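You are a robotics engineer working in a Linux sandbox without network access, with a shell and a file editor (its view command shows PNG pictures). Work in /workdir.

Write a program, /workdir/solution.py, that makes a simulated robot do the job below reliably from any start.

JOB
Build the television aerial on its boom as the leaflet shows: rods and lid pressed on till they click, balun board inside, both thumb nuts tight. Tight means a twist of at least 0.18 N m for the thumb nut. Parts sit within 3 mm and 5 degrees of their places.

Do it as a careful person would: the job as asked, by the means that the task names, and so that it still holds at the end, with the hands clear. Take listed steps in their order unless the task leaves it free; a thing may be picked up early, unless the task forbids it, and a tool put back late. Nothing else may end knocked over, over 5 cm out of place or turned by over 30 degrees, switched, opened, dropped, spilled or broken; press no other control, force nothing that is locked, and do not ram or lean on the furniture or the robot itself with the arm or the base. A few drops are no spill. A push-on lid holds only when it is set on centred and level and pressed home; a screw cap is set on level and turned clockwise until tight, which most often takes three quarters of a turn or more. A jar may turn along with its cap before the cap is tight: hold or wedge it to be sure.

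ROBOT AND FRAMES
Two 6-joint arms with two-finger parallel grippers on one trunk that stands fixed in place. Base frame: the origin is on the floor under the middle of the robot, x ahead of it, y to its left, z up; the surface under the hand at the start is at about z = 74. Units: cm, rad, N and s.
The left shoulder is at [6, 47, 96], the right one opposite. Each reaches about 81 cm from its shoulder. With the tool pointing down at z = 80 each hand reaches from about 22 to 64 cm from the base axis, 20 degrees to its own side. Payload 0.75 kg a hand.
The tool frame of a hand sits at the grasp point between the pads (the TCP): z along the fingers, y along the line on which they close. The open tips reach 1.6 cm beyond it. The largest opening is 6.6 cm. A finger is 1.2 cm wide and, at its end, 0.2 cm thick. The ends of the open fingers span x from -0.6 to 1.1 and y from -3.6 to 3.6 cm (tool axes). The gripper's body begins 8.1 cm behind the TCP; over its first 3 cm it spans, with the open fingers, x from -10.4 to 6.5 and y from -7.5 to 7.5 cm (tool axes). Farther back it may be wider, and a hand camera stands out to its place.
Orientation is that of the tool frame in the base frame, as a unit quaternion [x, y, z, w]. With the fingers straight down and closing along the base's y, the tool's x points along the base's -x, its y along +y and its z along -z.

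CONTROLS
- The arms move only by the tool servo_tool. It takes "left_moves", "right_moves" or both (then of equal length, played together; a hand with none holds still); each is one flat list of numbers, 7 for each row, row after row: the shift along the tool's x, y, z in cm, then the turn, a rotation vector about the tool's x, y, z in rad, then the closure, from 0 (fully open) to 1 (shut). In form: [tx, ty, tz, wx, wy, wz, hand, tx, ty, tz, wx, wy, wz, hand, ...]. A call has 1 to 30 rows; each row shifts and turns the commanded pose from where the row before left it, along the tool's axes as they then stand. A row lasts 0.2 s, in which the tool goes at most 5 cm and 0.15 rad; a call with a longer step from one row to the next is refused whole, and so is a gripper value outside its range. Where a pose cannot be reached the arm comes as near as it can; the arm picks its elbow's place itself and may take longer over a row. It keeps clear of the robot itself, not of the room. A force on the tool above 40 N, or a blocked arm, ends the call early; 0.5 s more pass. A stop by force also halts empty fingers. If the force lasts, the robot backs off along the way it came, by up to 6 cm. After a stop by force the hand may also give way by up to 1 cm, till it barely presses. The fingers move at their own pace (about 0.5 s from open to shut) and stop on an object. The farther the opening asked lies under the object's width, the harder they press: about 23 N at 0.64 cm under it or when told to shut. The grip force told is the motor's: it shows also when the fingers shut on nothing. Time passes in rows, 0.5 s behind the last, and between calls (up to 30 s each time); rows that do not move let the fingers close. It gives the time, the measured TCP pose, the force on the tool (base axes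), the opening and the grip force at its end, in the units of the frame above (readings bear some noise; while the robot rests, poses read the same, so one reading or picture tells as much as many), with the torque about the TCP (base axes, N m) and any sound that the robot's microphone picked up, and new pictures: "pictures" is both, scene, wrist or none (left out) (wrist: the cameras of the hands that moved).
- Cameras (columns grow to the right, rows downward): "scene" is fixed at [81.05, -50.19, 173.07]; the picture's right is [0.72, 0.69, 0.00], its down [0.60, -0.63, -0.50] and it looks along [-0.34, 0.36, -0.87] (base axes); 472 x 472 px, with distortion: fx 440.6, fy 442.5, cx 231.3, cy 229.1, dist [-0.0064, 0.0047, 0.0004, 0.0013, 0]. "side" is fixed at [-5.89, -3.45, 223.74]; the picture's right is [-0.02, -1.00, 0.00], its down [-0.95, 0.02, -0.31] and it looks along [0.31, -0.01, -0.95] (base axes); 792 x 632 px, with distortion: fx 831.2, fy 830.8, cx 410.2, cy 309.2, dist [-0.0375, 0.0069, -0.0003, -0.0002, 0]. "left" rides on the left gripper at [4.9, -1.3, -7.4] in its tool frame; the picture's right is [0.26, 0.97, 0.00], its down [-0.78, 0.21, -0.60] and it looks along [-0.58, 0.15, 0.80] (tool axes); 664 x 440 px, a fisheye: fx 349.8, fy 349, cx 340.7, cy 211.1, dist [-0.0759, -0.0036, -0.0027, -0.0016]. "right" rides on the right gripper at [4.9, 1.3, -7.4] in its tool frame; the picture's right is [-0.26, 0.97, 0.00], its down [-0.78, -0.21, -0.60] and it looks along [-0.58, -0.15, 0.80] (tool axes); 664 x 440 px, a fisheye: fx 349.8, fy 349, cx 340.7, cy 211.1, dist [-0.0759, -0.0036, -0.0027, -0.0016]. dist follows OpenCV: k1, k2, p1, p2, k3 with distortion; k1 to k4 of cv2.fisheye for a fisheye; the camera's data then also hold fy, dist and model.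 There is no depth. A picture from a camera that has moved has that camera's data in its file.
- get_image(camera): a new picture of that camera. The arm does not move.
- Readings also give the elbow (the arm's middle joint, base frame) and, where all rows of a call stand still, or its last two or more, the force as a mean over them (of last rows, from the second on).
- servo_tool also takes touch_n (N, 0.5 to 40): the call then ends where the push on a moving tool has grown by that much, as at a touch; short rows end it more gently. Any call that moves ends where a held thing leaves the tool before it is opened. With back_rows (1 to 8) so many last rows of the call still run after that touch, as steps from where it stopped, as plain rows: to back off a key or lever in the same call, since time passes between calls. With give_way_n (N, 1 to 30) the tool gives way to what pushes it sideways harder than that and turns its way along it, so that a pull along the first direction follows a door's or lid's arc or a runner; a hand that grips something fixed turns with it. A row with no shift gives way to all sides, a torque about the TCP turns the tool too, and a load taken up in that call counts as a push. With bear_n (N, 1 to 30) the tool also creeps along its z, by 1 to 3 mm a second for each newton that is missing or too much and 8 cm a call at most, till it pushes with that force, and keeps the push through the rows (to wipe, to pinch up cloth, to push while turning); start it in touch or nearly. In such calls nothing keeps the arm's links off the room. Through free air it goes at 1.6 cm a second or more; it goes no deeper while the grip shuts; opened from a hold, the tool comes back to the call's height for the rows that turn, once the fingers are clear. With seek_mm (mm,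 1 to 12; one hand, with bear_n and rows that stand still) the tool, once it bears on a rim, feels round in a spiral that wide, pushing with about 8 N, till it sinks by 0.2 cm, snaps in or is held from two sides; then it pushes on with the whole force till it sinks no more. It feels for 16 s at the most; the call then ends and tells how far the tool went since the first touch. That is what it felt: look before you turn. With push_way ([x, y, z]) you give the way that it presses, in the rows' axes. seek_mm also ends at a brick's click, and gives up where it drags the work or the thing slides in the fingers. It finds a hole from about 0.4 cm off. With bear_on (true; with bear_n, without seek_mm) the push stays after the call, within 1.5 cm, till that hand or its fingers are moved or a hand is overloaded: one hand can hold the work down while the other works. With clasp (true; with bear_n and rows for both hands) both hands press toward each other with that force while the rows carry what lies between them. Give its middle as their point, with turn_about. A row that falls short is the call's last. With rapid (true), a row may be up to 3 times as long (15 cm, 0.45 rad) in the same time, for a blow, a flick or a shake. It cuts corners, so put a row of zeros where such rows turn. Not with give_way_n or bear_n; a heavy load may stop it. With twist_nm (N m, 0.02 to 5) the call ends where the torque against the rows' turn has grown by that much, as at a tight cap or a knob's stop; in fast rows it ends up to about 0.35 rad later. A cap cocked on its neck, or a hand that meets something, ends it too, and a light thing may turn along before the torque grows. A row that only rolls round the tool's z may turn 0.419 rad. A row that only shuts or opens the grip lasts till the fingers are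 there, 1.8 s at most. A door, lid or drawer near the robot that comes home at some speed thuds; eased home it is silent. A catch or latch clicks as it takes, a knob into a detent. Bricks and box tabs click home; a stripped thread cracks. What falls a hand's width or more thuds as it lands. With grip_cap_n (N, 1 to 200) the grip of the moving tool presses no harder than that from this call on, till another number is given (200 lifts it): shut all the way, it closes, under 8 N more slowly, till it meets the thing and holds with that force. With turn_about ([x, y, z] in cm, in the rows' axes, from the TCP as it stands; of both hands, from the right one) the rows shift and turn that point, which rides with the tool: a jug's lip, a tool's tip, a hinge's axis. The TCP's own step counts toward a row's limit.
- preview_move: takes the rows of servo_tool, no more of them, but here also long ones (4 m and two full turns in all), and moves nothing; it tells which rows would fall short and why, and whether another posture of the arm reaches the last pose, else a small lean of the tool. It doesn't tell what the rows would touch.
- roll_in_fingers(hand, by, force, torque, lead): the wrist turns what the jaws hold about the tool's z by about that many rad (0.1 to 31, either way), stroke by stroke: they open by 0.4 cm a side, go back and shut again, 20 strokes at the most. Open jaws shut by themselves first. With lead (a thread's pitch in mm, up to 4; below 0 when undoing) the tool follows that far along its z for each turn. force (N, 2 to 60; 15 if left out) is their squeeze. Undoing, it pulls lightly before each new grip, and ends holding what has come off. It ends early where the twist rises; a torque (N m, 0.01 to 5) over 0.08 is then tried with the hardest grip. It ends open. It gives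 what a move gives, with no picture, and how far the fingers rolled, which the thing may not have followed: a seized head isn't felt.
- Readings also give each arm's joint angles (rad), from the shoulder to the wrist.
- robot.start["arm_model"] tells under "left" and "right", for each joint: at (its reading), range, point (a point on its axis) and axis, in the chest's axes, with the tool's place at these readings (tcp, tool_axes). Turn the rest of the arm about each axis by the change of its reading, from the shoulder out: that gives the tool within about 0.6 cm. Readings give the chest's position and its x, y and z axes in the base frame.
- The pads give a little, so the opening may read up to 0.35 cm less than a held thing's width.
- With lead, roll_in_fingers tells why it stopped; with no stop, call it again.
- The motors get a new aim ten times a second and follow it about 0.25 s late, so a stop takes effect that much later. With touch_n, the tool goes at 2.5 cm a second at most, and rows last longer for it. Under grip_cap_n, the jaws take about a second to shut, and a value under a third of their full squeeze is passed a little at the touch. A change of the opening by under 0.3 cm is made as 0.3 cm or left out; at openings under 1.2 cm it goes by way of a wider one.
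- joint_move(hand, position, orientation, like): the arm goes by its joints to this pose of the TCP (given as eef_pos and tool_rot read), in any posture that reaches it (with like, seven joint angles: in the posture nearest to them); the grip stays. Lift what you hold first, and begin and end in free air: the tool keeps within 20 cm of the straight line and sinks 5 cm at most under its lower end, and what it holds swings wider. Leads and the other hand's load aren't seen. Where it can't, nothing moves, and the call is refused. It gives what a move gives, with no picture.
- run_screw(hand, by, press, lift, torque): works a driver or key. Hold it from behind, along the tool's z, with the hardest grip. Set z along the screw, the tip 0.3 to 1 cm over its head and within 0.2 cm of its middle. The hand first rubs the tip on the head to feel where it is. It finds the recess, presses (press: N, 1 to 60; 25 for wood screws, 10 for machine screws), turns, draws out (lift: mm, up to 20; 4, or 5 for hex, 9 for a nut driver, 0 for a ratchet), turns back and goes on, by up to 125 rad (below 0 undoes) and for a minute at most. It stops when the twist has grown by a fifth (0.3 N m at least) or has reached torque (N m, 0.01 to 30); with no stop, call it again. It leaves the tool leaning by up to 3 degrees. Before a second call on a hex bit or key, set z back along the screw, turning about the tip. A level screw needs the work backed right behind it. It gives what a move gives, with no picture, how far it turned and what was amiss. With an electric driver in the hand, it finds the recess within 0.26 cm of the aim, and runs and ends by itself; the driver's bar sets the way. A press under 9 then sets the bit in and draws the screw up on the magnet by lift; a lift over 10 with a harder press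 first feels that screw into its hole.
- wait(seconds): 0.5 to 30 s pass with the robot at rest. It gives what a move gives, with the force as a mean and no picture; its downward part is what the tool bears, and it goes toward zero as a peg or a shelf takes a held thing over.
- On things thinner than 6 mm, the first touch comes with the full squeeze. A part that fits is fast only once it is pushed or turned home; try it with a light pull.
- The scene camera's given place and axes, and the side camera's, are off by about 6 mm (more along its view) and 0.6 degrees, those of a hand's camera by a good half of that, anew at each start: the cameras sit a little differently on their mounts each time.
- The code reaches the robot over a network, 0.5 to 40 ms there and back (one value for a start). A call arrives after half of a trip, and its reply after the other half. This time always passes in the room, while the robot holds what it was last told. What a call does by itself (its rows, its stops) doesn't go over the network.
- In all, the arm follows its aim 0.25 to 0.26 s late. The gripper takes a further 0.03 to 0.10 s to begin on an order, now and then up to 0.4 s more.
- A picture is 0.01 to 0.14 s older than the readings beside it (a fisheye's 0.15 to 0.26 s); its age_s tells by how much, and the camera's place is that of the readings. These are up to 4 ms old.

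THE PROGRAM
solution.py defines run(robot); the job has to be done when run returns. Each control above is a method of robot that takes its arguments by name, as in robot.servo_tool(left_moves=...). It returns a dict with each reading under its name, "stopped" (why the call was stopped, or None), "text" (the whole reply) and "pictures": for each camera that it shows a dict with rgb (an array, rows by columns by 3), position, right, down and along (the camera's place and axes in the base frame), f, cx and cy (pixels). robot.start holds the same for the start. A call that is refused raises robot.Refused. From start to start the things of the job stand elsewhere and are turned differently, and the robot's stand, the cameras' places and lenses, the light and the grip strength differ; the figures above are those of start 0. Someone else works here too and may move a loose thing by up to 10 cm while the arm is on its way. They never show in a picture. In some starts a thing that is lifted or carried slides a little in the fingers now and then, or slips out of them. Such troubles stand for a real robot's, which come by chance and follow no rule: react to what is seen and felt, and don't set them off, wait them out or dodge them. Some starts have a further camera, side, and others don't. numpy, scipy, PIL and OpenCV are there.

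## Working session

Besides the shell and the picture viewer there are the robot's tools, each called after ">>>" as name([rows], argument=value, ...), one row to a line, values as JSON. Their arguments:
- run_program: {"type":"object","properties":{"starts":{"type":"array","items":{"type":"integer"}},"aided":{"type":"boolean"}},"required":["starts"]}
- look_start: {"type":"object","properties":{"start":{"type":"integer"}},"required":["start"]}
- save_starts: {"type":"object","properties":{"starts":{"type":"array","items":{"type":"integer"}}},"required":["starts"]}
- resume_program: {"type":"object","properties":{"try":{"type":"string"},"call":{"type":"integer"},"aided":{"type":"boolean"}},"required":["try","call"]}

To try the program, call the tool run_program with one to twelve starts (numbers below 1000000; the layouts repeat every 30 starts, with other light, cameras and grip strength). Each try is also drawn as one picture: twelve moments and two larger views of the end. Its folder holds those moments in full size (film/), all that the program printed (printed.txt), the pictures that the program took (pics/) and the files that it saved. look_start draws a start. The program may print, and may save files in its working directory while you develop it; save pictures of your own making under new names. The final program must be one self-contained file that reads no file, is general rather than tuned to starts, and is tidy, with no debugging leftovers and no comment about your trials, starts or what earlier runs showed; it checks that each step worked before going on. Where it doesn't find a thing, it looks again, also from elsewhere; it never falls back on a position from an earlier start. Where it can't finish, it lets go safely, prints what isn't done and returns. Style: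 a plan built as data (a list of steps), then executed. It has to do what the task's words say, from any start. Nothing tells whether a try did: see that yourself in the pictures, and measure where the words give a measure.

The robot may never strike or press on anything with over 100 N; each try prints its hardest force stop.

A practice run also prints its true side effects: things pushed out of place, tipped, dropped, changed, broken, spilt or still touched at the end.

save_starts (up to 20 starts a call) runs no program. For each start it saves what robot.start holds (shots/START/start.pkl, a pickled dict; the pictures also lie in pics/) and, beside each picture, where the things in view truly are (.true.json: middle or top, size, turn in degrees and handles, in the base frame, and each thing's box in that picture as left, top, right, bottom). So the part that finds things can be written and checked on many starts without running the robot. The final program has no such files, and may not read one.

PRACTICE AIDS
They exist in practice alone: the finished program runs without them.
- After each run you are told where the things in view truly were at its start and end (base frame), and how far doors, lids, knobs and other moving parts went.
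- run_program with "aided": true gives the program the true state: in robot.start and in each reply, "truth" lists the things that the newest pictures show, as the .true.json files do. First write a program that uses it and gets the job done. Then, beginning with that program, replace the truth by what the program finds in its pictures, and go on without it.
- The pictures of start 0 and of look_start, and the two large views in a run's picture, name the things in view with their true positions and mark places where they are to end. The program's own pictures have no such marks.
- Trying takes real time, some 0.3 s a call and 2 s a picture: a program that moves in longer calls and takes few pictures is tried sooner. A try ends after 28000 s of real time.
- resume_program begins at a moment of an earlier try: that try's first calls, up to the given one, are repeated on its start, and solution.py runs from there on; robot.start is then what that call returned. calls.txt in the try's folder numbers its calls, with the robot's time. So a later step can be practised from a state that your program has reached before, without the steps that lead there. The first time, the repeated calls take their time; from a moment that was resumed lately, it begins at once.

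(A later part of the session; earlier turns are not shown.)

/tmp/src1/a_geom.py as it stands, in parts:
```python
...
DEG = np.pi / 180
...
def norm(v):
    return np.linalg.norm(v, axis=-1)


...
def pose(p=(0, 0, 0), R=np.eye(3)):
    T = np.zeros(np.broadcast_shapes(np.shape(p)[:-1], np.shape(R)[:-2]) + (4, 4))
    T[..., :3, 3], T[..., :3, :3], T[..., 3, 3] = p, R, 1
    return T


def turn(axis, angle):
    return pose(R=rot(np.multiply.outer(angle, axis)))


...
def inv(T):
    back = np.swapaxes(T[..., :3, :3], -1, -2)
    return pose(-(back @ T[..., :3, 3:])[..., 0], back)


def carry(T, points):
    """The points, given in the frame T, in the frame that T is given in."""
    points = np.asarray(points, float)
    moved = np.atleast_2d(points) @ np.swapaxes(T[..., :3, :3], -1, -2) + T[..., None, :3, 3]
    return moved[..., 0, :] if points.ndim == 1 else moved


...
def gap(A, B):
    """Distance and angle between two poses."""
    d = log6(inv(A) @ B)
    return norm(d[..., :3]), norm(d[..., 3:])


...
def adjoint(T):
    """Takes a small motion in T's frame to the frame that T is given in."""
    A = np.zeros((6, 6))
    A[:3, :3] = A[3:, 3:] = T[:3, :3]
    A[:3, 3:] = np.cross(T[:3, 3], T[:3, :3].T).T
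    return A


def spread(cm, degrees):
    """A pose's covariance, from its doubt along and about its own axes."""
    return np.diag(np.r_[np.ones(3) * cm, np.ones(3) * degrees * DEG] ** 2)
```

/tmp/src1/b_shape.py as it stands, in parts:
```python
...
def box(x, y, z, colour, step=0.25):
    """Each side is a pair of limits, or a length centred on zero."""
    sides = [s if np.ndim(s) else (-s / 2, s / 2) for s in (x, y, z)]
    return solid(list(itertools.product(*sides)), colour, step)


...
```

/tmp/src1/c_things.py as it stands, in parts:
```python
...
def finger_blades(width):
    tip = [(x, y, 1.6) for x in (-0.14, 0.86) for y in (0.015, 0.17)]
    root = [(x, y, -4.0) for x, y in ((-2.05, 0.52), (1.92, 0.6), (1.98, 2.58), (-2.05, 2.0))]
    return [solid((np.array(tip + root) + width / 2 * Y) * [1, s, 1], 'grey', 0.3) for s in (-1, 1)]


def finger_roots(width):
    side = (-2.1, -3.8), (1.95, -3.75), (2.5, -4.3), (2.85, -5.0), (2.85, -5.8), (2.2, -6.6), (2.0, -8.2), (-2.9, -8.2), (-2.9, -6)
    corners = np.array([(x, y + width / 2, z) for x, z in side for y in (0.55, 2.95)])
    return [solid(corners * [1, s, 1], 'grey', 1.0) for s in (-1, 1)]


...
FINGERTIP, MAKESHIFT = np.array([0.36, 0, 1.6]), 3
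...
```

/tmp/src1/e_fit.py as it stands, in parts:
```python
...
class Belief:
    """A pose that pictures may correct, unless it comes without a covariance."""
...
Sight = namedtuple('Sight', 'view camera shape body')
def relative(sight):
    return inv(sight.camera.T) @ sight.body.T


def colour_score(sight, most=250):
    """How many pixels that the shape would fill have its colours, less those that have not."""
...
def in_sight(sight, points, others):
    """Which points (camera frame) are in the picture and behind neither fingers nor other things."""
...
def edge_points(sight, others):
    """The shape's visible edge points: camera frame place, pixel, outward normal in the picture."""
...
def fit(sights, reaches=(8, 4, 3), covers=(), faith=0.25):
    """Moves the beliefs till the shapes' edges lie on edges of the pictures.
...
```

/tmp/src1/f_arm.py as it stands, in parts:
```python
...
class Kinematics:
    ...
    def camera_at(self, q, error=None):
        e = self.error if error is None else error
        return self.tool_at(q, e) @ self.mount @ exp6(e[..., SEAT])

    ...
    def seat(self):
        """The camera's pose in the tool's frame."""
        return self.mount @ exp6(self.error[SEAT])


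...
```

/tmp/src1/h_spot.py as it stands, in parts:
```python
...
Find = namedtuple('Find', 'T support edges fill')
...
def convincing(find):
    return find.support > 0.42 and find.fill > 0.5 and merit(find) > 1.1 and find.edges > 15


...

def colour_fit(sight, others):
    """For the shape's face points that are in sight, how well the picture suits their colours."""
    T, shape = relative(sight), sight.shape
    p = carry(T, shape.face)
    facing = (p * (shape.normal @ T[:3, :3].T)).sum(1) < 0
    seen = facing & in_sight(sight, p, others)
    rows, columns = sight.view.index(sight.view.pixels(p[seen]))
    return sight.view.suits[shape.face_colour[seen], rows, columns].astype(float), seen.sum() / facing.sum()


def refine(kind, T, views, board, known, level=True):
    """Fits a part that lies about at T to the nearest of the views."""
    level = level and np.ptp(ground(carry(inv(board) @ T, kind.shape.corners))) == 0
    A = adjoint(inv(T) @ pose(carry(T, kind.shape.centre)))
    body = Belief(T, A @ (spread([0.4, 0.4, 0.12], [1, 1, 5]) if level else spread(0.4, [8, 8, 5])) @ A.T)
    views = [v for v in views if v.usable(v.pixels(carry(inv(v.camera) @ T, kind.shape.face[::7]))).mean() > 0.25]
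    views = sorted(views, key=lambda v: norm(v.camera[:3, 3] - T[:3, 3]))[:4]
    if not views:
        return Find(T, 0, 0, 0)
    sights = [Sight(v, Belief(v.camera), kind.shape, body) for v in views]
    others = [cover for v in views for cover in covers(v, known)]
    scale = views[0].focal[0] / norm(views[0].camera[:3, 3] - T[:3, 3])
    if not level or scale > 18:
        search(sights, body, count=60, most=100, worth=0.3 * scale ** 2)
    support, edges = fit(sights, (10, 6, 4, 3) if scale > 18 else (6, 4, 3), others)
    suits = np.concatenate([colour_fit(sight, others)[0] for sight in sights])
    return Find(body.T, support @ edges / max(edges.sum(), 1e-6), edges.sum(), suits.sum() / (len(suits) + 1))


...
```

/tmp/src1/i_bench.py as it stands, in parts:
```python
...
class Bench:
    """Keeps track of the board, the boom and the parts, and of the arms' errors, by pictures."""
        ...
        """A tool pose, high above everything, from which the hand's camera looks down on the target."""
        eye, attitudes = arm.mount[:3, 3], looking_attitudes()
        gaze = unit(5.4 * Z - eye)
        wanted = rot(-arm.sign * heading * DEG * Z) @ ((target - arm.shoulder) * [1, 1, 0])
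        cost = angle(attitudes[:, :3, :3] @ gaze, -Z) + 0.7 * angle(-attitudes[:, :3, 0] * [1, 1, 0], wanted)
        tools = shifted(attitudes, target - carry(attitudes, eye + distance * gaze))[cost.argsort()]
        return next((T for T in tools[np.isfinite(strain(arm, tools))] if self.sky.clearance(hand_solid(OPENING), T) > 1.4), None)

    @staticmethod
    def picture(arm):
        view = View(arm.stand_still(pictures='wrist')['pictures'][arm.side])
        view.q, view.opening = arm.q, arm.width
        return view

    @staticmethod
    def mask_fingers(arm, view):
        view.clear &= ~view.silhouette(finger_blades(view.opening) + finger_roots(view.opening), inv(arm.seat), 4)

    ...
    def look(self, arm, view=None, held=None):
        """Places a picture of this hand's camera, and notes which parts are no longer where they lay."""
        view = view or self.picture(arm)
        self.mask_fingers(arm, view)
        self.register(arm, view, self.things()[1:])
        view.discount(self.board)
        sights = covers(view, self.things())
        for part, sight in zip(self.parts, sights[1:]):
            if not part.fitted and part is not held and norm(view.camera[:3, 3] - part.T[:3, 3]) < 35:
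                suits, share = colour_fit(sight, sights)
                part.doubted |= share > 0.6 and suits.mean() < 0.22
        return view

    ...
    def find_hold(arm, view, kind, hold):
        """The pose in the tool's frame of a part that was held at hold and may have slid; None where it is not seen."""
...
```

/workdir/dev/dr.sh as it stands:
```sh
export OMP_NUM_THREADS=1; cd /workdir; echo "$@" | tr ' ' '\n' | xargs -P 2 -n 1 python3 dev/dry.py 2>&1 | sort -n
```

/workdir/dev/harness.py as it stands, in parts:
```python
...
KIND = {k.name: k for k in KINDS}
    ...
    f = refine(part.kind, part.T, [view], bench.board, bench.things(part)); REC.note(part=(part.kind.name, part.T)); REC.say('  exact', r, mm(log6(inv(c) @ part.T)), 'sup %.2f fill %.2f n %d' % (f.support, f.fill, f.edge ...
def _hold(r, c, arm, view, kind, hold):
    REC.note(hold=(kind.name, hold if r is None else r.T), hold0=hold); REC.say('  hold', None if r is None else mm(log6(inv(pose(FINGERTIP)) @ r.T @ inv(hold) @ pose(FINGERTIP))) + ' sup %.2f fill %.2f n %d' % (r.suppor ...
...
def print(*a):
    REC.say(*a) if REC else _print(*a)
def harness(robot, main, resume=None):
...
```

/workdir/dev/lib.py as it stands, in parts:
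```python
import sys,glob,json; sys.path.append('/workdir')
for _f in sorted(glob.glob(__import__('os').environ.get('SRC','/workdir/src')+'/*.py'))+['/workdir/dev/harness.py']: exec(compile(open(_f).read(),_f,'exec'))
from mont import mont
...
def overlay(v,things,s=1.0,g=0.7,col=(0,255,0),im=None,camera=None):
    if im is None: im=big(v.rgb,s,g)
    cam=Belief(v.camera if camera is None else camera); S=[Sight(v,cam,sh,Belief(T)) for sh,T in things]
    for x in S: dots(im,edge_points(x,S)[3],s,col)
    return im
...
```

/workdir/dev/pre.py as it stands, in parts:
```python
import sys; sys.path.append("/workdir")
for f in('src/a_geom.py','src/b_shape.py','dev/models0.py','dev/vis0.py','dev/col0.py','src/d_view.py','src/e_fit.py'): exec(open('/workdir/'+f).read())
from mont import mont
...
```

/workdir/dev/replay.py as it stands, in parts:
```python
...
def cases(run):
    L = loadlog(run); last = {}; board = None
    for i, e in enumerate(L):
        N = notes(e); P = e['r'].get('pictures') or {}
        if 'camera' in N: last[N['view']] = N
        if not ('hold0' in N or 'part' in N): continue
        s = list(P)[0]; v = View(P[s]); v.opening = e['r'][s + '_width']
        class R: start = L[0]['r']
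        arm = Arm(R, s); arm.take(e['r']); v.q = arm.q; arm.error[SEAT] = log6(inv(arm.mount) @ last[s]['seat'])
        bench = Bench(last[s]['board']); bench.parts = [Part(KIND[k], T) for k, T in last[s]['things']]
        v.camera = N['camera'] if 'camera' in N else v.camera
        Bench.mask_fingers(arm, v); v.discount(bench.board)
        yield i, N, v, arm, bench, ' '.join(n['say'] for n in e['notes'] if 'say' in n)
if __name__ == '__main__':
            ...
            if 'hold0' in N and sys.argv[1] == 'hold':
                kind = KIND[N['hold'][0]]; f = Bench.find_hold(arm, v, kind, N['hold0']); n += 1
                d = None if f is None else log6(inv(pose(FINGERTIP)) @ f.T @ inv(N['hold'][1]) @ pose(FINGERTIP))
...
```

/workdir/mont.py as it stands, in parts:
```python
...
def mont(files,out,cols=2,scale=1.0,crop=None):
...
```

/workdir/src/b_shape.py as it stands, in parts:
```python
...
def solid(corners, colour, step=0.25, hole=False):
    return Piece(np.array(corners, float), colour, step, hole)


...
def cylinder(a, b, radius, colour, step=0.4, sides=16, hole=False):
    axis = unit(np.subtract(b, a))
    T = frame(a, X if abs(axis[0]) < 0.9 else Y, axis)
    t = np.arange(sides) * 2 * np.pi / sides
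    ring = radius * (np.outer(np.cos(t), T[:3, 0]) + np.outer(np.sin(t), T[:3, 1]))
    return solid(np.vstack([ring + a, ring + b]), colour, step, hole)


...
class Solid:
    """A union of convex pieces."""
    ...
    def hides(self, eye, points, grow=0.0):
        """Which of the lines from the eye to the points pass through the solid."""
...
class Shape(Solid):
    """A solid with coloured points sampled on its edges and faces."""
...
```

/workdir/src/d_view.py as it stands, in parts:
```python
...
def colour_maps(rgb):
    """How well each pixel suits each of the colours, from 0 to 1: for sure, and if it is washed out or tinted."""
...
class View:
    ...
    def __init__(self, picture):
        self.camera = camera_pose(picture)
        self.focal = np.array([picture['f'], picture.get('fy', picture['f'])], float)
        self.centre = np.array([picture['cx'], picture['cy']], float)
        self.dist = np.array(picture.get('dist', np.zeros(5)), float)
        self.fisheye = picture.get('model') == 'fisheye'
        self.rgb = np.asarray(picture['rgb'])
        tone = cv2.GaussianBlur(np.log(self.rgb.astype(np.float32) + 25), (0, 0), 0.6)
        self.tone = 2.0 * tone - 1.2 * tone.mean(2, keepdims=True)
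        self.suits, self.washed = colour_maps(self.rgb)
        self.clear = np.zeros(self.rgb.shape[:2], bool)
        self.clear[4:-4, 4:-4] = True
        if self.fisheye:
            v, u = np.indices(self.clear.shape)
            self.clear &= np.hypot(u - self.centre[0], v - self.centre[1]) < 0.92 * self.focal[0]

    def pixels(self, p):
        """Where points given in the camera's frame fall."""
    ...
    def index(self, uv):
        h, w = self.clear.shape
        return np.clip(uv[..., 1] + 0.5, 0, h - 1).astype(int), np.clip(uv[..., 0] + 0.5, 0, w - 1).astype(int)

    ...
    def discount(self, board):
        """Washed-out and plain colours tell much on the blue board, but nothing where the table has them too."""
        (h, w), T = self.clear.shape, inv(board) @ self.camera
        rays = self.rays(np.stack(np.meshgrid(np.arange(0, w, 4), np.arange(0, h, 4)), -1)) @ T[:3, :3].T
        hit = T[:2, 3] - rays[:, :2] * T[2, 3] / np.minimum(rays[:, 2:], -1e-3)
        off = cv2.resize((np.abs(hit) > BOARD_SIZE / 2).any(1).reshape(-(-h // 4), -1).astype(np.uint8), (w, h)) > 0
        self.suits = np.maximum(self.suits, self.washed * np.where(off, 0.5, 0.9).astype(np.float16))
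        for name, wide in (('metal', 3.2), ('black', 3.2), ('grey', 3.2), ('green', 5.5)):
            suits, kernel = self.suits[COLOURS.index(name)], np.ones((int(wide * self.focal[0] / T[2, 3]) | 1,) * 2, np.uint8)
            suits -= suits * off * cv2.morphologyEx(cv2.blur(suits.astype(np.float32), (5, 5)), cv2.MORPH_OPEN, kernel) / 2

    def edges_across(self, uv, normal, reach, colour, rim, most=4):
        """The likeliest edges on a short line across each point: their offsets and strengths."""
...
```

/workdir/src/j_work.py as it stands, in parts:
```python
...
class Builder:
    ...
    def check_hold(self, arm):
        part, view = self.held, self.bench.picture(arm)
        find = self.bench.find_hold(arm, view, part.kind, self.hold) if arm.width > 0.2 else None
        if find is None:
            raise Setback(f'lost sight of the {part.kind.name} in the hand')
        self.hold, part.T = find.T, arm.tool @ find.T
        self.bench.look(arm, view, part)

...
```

View /workdir/pics/m.png

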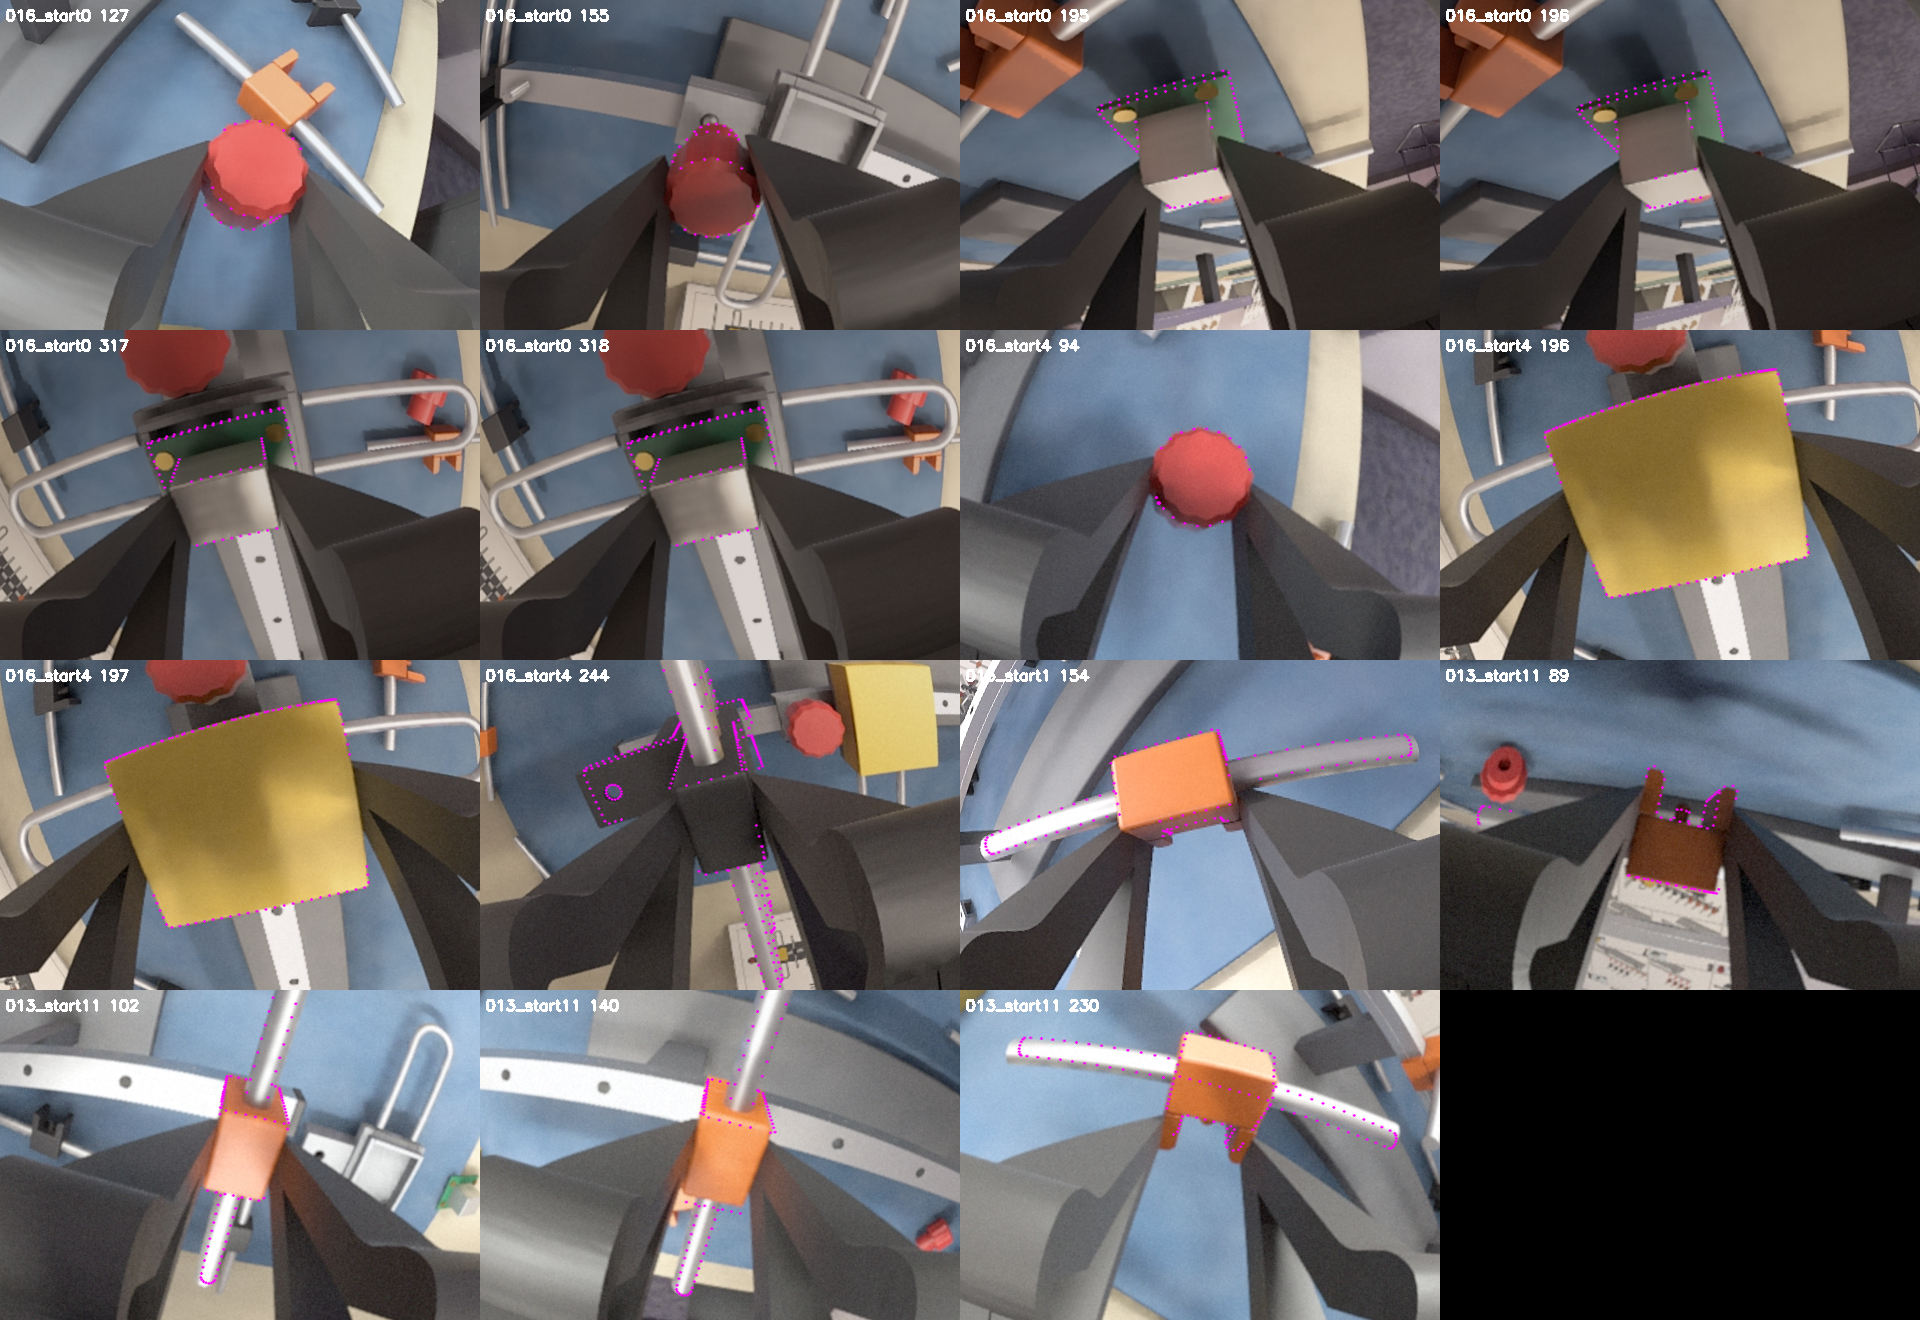

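```bash
cd /workdir && export OMP_NUM_THREADS=1 && python3 - <<'E'
p='src/d_view.py'; s=open(p).read()
s=s.replace("self.suits, self.washed = colour_maps(self.rgb)","self.sure, self.washed = colour_maps(self.rgb)\n        self.suits = self.sure")
s=s.replace("np.maximum(self.suits, self.washed * np.where","np.maximum(self.sure, self.washed * np.where")
open(p,'w').write(s)
p='src/h_spot.py'; s=open(p).read()
a=s.index('def colour_fit'); b=s.index('def refine')
s=s[:a]+'''def colour_fit(sights, others):
    """How well the pixels that the shape would fill suit its colours, and what share of it is in sight."""
    suited = seen = whole = 1e-6
    for sight in sights:
        T, shape, view = relative(sight), sight.shape, sight.view
        p, eye = carry(T, shape.face), inv(T)[:3, 3]
        size = shape.area * np.maximum(-(p * (shape.normal @ T[:3, :3].T)).sum(1), 0) / norm(p) ** 3
        size[size > 0] *= ~shape.hides(eye, (shape.face + 0.03 * shape.normal)[size > 0])
        shown = size * in_sight(sight, p, others)
        suited += shown @ view.suits[(shape.face_colour, *view.index(view.pixels(p)))].astype(float)
        seen, whole = seen + shown.sum(), whole + size.sum()
    return suited / seen, seen / whole


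def appraise(sights, others, support, edges):
    return Find(sights[0].body.T, support @ edges / max(edges.sum(), 1e-6), edges.sum(), colour_fit(sights, others)[0])


'''+s[b:]
s=s.replace('''    support, edges = fit(sights, (10, 6, 4, 3) if scale > 18 else (6, 4, 3), others)
    suits = np.concatenate([colour_fit(sight, others)[0] for sight in sights])
    return Find(body.T, support @ edges / max(edges.sum(), 1e-6), edges.sum(), suits.sum() / (len(suits) + 1))
''','''    return appraise(sights, others, *fit(sights, (10, 6, 4, 3) if scale > 18 else (6, 4, 3), others))
''')
open(p,'w').write(s)
p='src/i_bench.py'; s=open(p).read()
s=s.replace('''                suits, share = colour_fit(sight, sights)
                part.doubted |= share > 0.6 and suits.mean() < 0.22''','''                fill, share = colour_fit([sight], sights)
                part.doubted |= share > 0.6 and fill < 0.22''')
a=s.index('    @staticmethod\n    def find_hold')
s=s[:a]+'''    def find_hold(self, arm, view, kind, hold):
        """The pose in the tool's frame of a part that was held at hold and may have slid; None where it is not seen."""
        view.camera = arm.camera_at(view.q)
        view.discount(self.board)
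        camera, pinch = Belief(arm.seat), pose(FINGERTIP - 0.4 * Z)
        A = adjoint(inv(hold) @ pinch)
        fingers = [Sight(view, camera, Solid(finger_blades(view.opening) + finger_roots(view.opening)), Belief(np.eye(4)))]

        def attempt(T, slack, reaches):
            body = Belief(T, A @ spread([0.1 * slack, 0.04, 0.1 * slack], [0.8, 1.5 * slack, 0.8]) @ A.T)
            sights = [Sight(view, camera, kind.shape, body)]
            return appraise(sights, fingers, *fit(sights, reaches, fingers, faith=0.1))

        def likelihood(find):
            far, turned = gap(inv(hold) @ pinch, inv(find.T) @ pinch)
            return find.support + 0.5 * find.fill - 0.1 * far - 0.25 * turned

        finds = [attempt(hold, 1, (5, 4, 3))]
        if likelihood(finds[0]) < 1.3:
            slides = itertools.product(np.arange(-0.9, 1, 0.3), [0], np.arange(-0.9, 1, 0.3))
            slides = pose(np.array(list(slides)))
            for pivot in np.array([0, -7, 7, -16, 16, -28, 28, -42, 42]) * DEG:
                poses = pinch @ slides @ turn(Y, pivot) @ inv(pinch) @ hold
                score = colour_score(Sight(view, camera, kind.shape, Belief(poses)))
                finds += [attempt(T, 3, (12, 7, 4)) for T in poses[score.argsort()[-2:]]]
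            finds += [attempt(hold, 3, (14, 8, 4))]
            finds = finds[:1] + [attempt(attempt(find.T, 3, (8, 5)).T, 2, (4, 3)) for find in sorted(finds, key=likelihood)[-3:]]
        best = max(finds, key=lambda find: likelihood(find) + 0.03 * (find is finds[0]))
        return best if convincing(best) else None
'''
open(p,'w').write(s)
p='dev/harness.py'; s=open(p).read(); s=s.replace("def _hold(r, c, arm, view, kind, hold)","def _hold(r, c, bench, arm, view, kind, hold)"); open(p,'w').write(s)
p='dev/dry.py'; s=open(p).read()
p='dev/replay.py'; s=open(p).read()
s=s.replace("        Bench.mask_fingers(arm, v); v.discount(bench.board)\n","        if 'hold0' not in N: Bench.mask_fingers(arm, v)\n        v.discount(bench.board); arm.camera_at = lambda q, c=v.camera: c\n").replace("Bench.find_hold(arm","bench.find_hold(arm")
s=s.replace("v.camera = N['camera'] if 'camera' in N else v.camera","v.camera = N['camera'] if 'camera' in N else v.camera")
open(p,'w').write(s)
E
python3 dev/replay.py hold 016_start0 016_start4 013_start1 013_start11; cat /tmp/dry1.txt | cut -c1-20,200-
```

```text
016_start0 127 thumb nut [0.3 -0.1 -0.1|0.0 1.7 0.0] sup 0.85 fill 0.88 | was -0.3|-0.1 0.6 -0.1] sup 0.80 fill 0.51 n 53 w 2.42
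016_start0 155 thumb nut [-0.8 -0.1 1.3|0.0 -0.5 0.0] sup 0.83 fill 0.95 | was  0.6|0.3 -0.9 -0.1] sup 0.79 fill 0.83 n 63 w 2.42
016_start0 195 balun board [-0.3 0.1 -0.3|-0.1 -0.2 -0.2] sup 0.87 fill 0.59 | was oard in: lost sight of the balun board in the hand
016_start0 196 balun board [-0.3 0.1 -0.2|-0.1 -0.1 -0.2] sup 0.87 fill 0.58 | was   hold None w 1.91
016_start0 317 balun board [-0.9 -0.0 0.5|-0.2 0.3 0.4] sup 0.92 fill 0.73 | was oard in: lost sight of the balun board in the hand
016_start0 318 balun board [-0.7 0.1 0.1|-0.1 -0.1 0.1] sup 0.88 fill 0.68 | was   hold None w 2.5
016_start0 15 cases 8 s
016_start4 196 lid [1.2 0.1 0.3|0.0 -0.2 -0.2] sup 1.00 fill 0.98 | was ress on the lid: lost sight of the lid in the hand
016_start4 197 lid [1.1 0.1 0.3|0.0 -0.2 -0.2] sup 1.00 fill 0.98 | was   hold None w 5.7
016_start4 12 cases 5 s
013_start1 95 short rod [3.2 -0.4 3.6|-0.1 13.5 0.9] sup 0.88 fill 0.90 | was -0.2|0.2 1.1 -0.4] sup 0.64 fill 0.62 n 157 w 2.53
013_start1 154 short rod [0.6 -0.1 1.3|0.2 5.5 0.2] sup 0.85 fill 0.95 | was  4.8|0.1 4.8 -0.2] sup 0.78 fill 0.65 n 159 w 2.51
013_start1 5 cases 3 s
013_start11 89 short rod [-0.4 0.1 0.7|-0.1 0.2 0.0] sup 0.81 fill 0.95 | was 0 2.6|-0.1 2.2 0.1] sup 0.85 fill 0.71 n 114 w 2.5
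013_start11 102 short rod [-0.8 0.1 0.8|-0.3 2.7 -0.5] sup 0.85 fill 0.94 | was .9|-0.4 -1.0 -1.3] sup 0.79 fill 0.76 n 122 w 1.67
013_start11 140 short rod [-0.3 0.1 0.6|-0.2 0.5 -0.3] sup 0.76 fill 0.92 | was .4|-0.2 -0.1 -0.7] sup 0.69 fill 0.82 n 134 w 1.67
013_start11 230 short rod [3.6 -0.1 4.9|-0.1 -35.4 -0.7] sup 0.77 fill 0.98 | was hort rods: lost sight of the short rod in the hand
013_start11 8 cases 5 s
1 sim 797 cpu 70 32  []
3 sim 787 cpu 79 32 
4 sim 909 cpu 80 37 R00* tR45 tR54 tR00* []
5 sim 831 cpu 73 32 
```

View /workdir/pics/m.png

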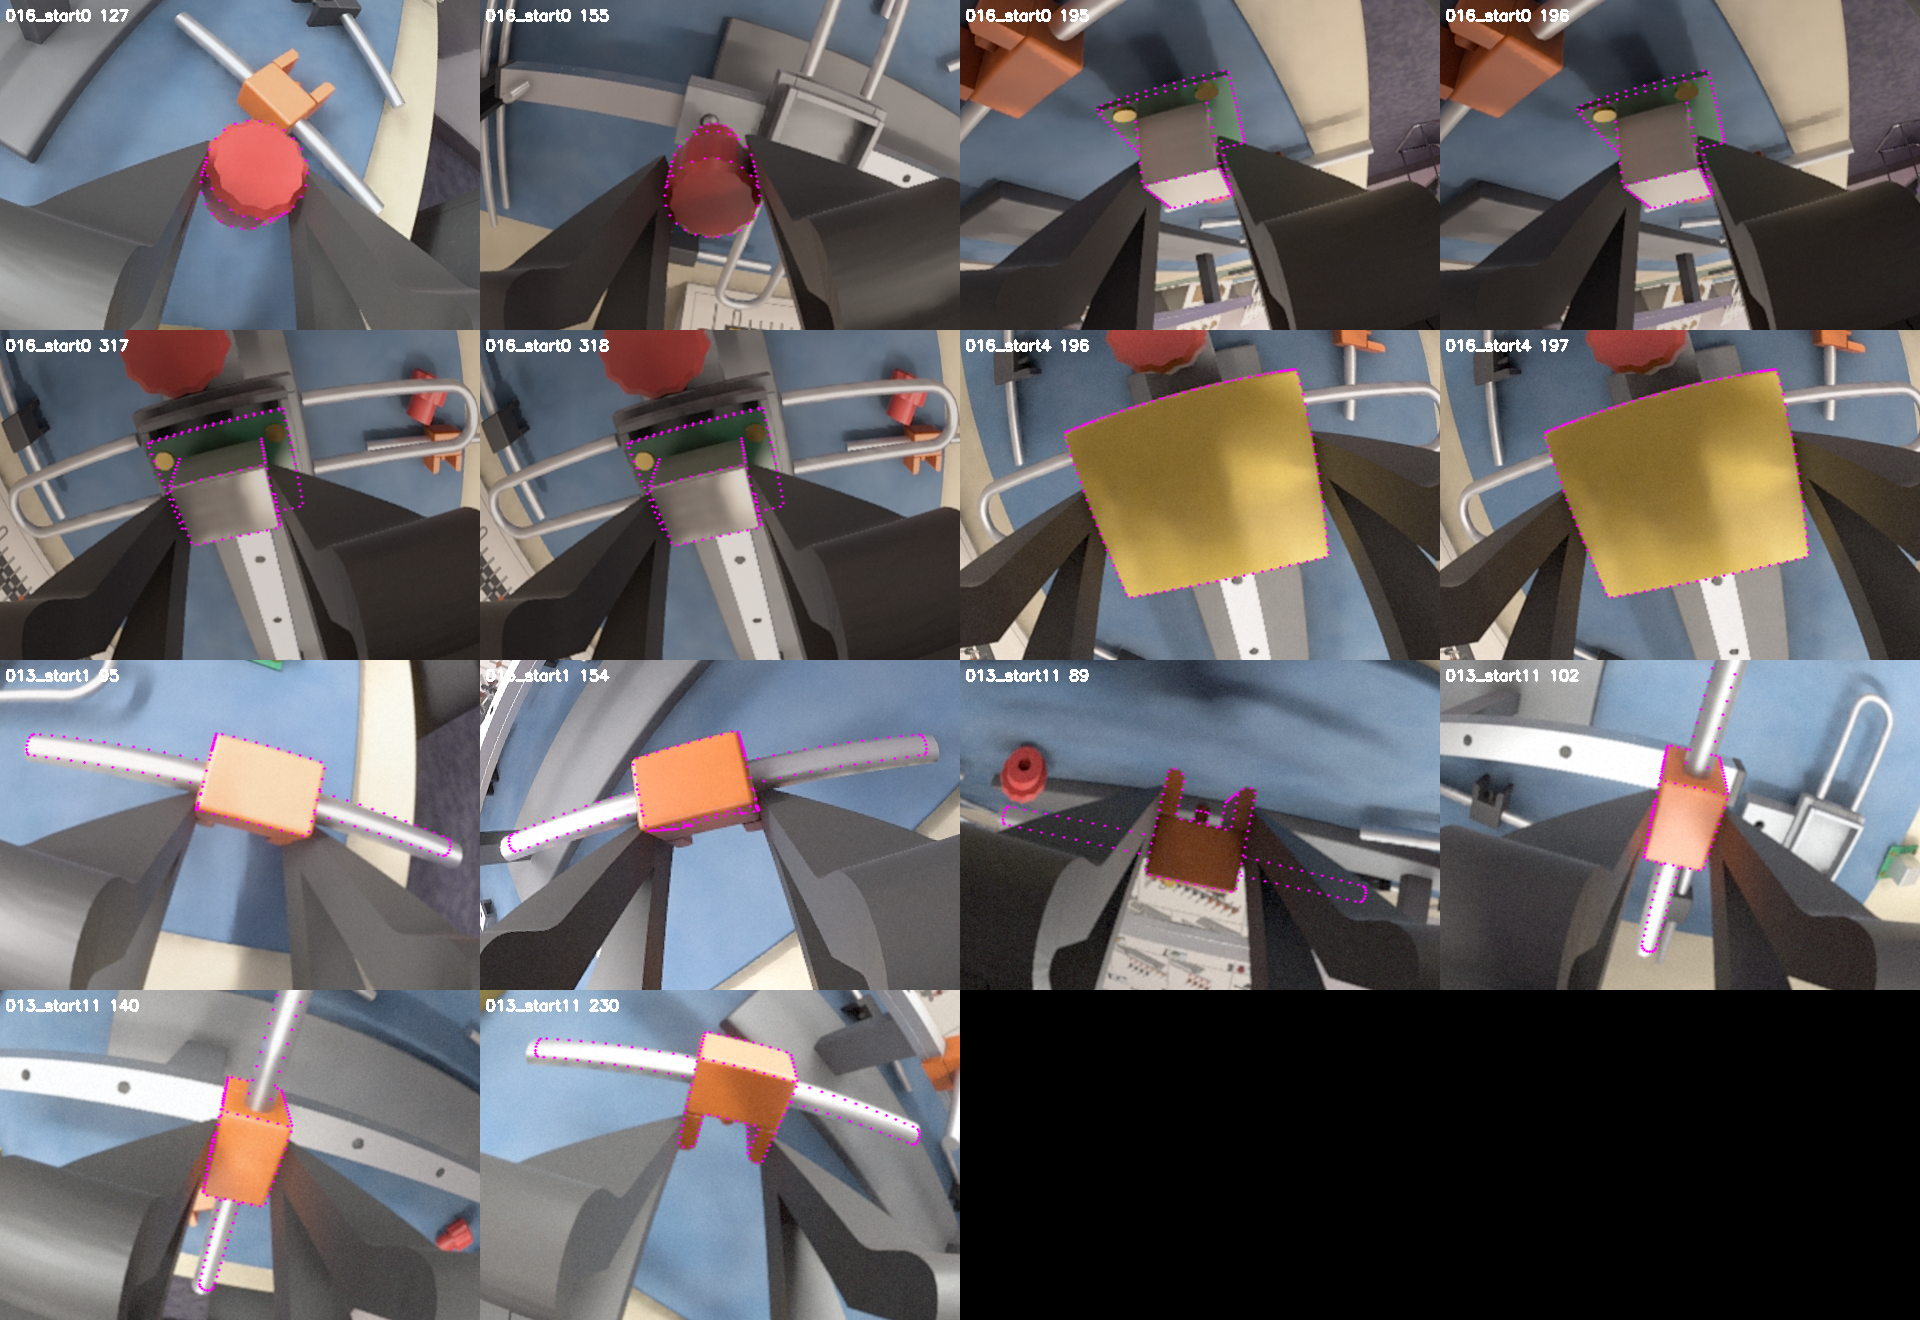

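```bash
cd /workdir && export OMP_NUM_THREADS=1 && cat > /tmp/z.py <<'E'
__name__='x'; exec(open('/workdir/dev/replay.py').read())
ims=[]
for run,calls in (('013_start1',(95,154)),('013_start11',(230,))):
  for i,N,v,arm,bench,said in cases(run):
    if i in calls:
        kind=KIND[N['hold'][0]]; f=bench.find_hold(arm,v,kind,N['hold0'])
        for T in (N['hold0'],f.T):
            ims.append(overlay(v,[(kind.shape,T)],2,camera=arm.seat,col=(255,0,255))[100:420,200:1160].copy())
        print(i,N['hold0'].round(2)[:3].tolist(),arm.seat[:3,3])
mont(ims,'/workdir/pics/m.png',2)
E
python3 /tmp/z.py
```

```text
95 [[0.76, -0.0, 0.64, 0.09], [-0.0, -1.0, 0.0, 0.0], [0.64, -0.0, -0.76, 2.54]] [ 4.76 -1.3  -7.08]
154 [[0.77, -0.0, 0.64, 0.0], [-0.0, -1.0, 0.0, -0.0], [0.64, -0.0, -0.77, 2.44]] [ 4.6   1.39 -7.02]
230 [[0.76, -0.0, 0.64, 0.14], [-0.0, -1.0, 0.0, 0.0], [0.64, -0.0, -0.76, 2.54]] [ 4.78 -1.23 -7.38]
```

View /workdir/pics/m.png

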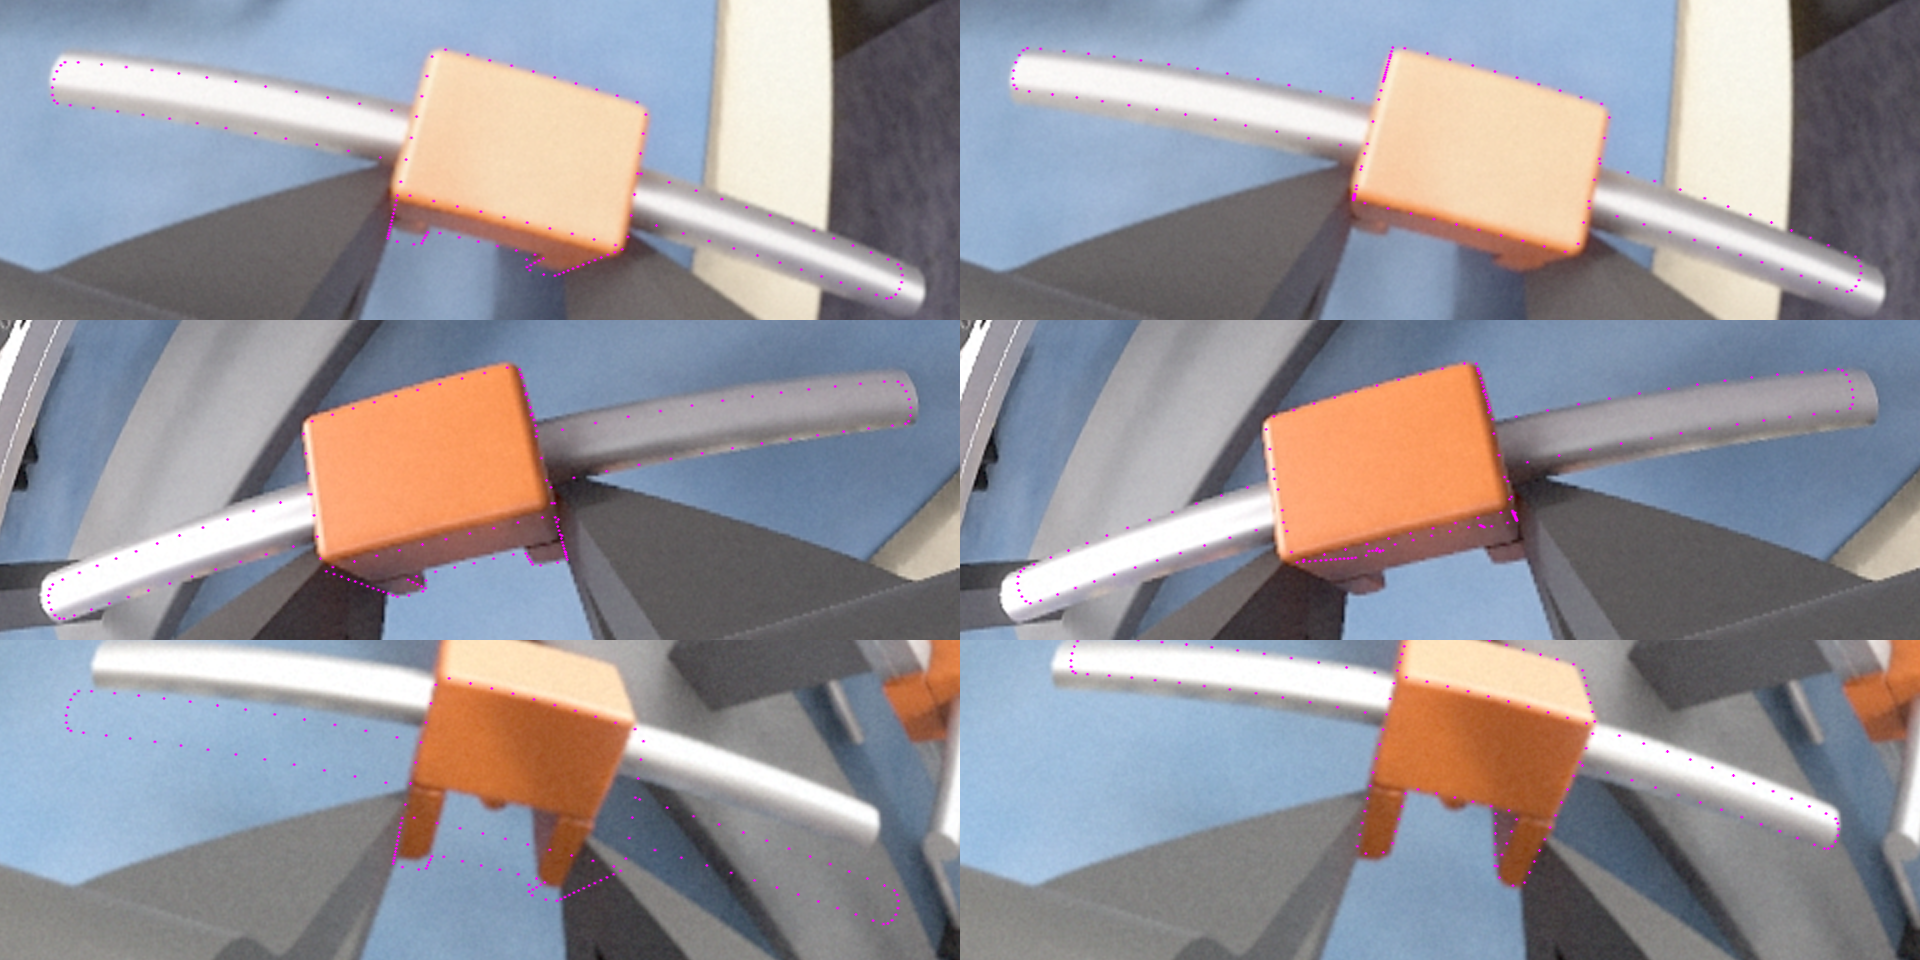

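```bash
cd /workdir && export OMP_NUM_THREADS=1 && grep -h " hold " runs/01[0-6]*/trace.txt | awk '{print $NF}' | sort -n | uniq -c | tr '\n' ';'; cat > /tmp/z.py <<'E'
__name__='x'; exec(open('/workdir/dev/replay.py').read())
# residuals of each model edge at the tight fit, in cm, grouped by the edge
rows={}
for run in ('013_start1','013_start11','016_start0','016_start4'):
  for i,N,v,arm,bench,said in cases(run):
    if 'hold0' not in N or (run,i)==('013_start11',230): continue
    kind=KIND[N['hold'][0]]; hold=N['hold0']
    if 'rod' not in kind.name: continue
    camera=Belief(arm.seat); A=adjoint(inv(hold)@pose(FINGERTIP-.4*Z))
    fingers=[Sight(v,camera,Solid(finger_blades(v.opening)+finger_roots(v.opening)),Belief(np.eye(4)))]
    rows[run,i]=(v,camera,hold,A,fingers,kind)
print(len(rows),[r[5].name[0] for r in rows.values()])
def shape(p,L,col):
    leg=(p['ly'],p['z0']),(p['ly'],1.4),(p['li'],1.4),(p['li'],0.2+p['z0']),(p['li']+.2,p['z0'])
    return Shape([box(p['x'],p['y'],(p['zb'],p['top']),col),cylinder((0,-L/2-p['dl'],p['z']),(0,L/2+p['dl'],p['z']),p['r'],'metal'),cylinder(p['pz']*Z,1.4*Z,.22,col,sides=8)]+[solid([(x,s*y,z) for x in(-p['lx'],p['lx']) for y,z in leg],col) for s in(-1,1)])
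def score(p):
    sh=shape(p,12.5,'orange'); t=0
    for v,camera,hold,A,fingers,kind in rows.values():
        body=Belief(hold,A@spread([.15,.04,.15],[.8,2,.8])@A.T); S=Sight(v,camera,sh,body); fit([S],(8,5,4,3),fingers,faith=.1)
        index,rim,pp,uv,normal,_,w=edge_points(S,fingers); o,s=v.edges_across(uv,normal,4,sh.edge_colour[index],rim)
        t+=(w*(s*np.exp(-.5*(o/1.3)**2)).max(1)).sum()/(w*np.where(rim,1,.5)).sum()
    return t/len(rows)
p=dict(x=1.8,y=2.6,zb=1.4,top=3.1,z=2.25,r=.3,dl=0,ly=1.3,li=.8,lx=.9,z0=0,pz=.9); best=score(p); print(best)
for step in (.05,.025):
  for k in ('r','z','top','x','y','dl','zb','ly','li','lx','z0'):
    for sg in (1,-1):
        while True:
            q=dict(p); q[k]+=sg*step; s=score(q)
            if s<=best+.001: break
            p,best=q,s
  print(round(best,3),{k:round(x,3) for k,x in p.items()},flush=True)
E
time python3 /tmp/z.py
```

```text
      1 nothing;      1 nothing'];      1 0.68;      5 1.67;      2 1.68;      1 1.69;      1 1.74;      2 1.91;      2 2.41;      4 2.42;      1 2.48;     10 2.5;      2 2.51;      1 2.53;      2 2.56;      1 2.57;      2 4.9;      3 4.95;      3 5.7;13 ['s', 's', 's', 's', 's', 's', 's', 's', 's', 's', 's', 's', 'l']
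0.452012941059327Traceback (most recent call last):
  File "/tmp/z.py", line 31, in <module>
    print(round(best,3),{k:round(x,3) for k,x in p.items()},flush=True)
    ~~~~~^^^^^^^^^^^^^^^^^^^^^^^^^^^^^^^^^^^^^^^^^^^^^^^^^^^^^^^^^^^^^^
TypeError: print() got an unexpected keyword argument 'flush'

real	0m19.525s
user	0m18.706s
sys	0m0.495s
```

```bash
cd /workdir && export OMP_NUM_THREADS=1 && sed -i 's/,flush=True//; s/z=2.25,r=.3,/z=2.25,r=.38,/' /tmp/z.py && time python3 /tmp/z.py
```

```text
13 ['s', 's', 's', 's', 's', 's', 's', 's', 's', 's', 's', 's', 'l']
0.539900641110895
0.567 {'x': 1.8, 'y': 2.55, 'zb': 1.4, 'top': 3.1, 'z': 2.3, 'r': 0.38, 'dl': 0, 'ly': 1.3, 'li': 0.8, 'lx': 0.9, 'z0': 0.05, 'pz': 0.9}
0.585 {'x': 1.775, 'y': 2.55, 'zb': 1.4, 'top': 3.1, 'z': 2.3, 'r': 0.405, 'dl': 0, 'ly': 1.3, 'li': 0.8, 'lx': 0.9, 'z0': 0.05, 'pz': 0.9}
real	0m22.627s
user	0m21.801s
sys	0m0.334s
```

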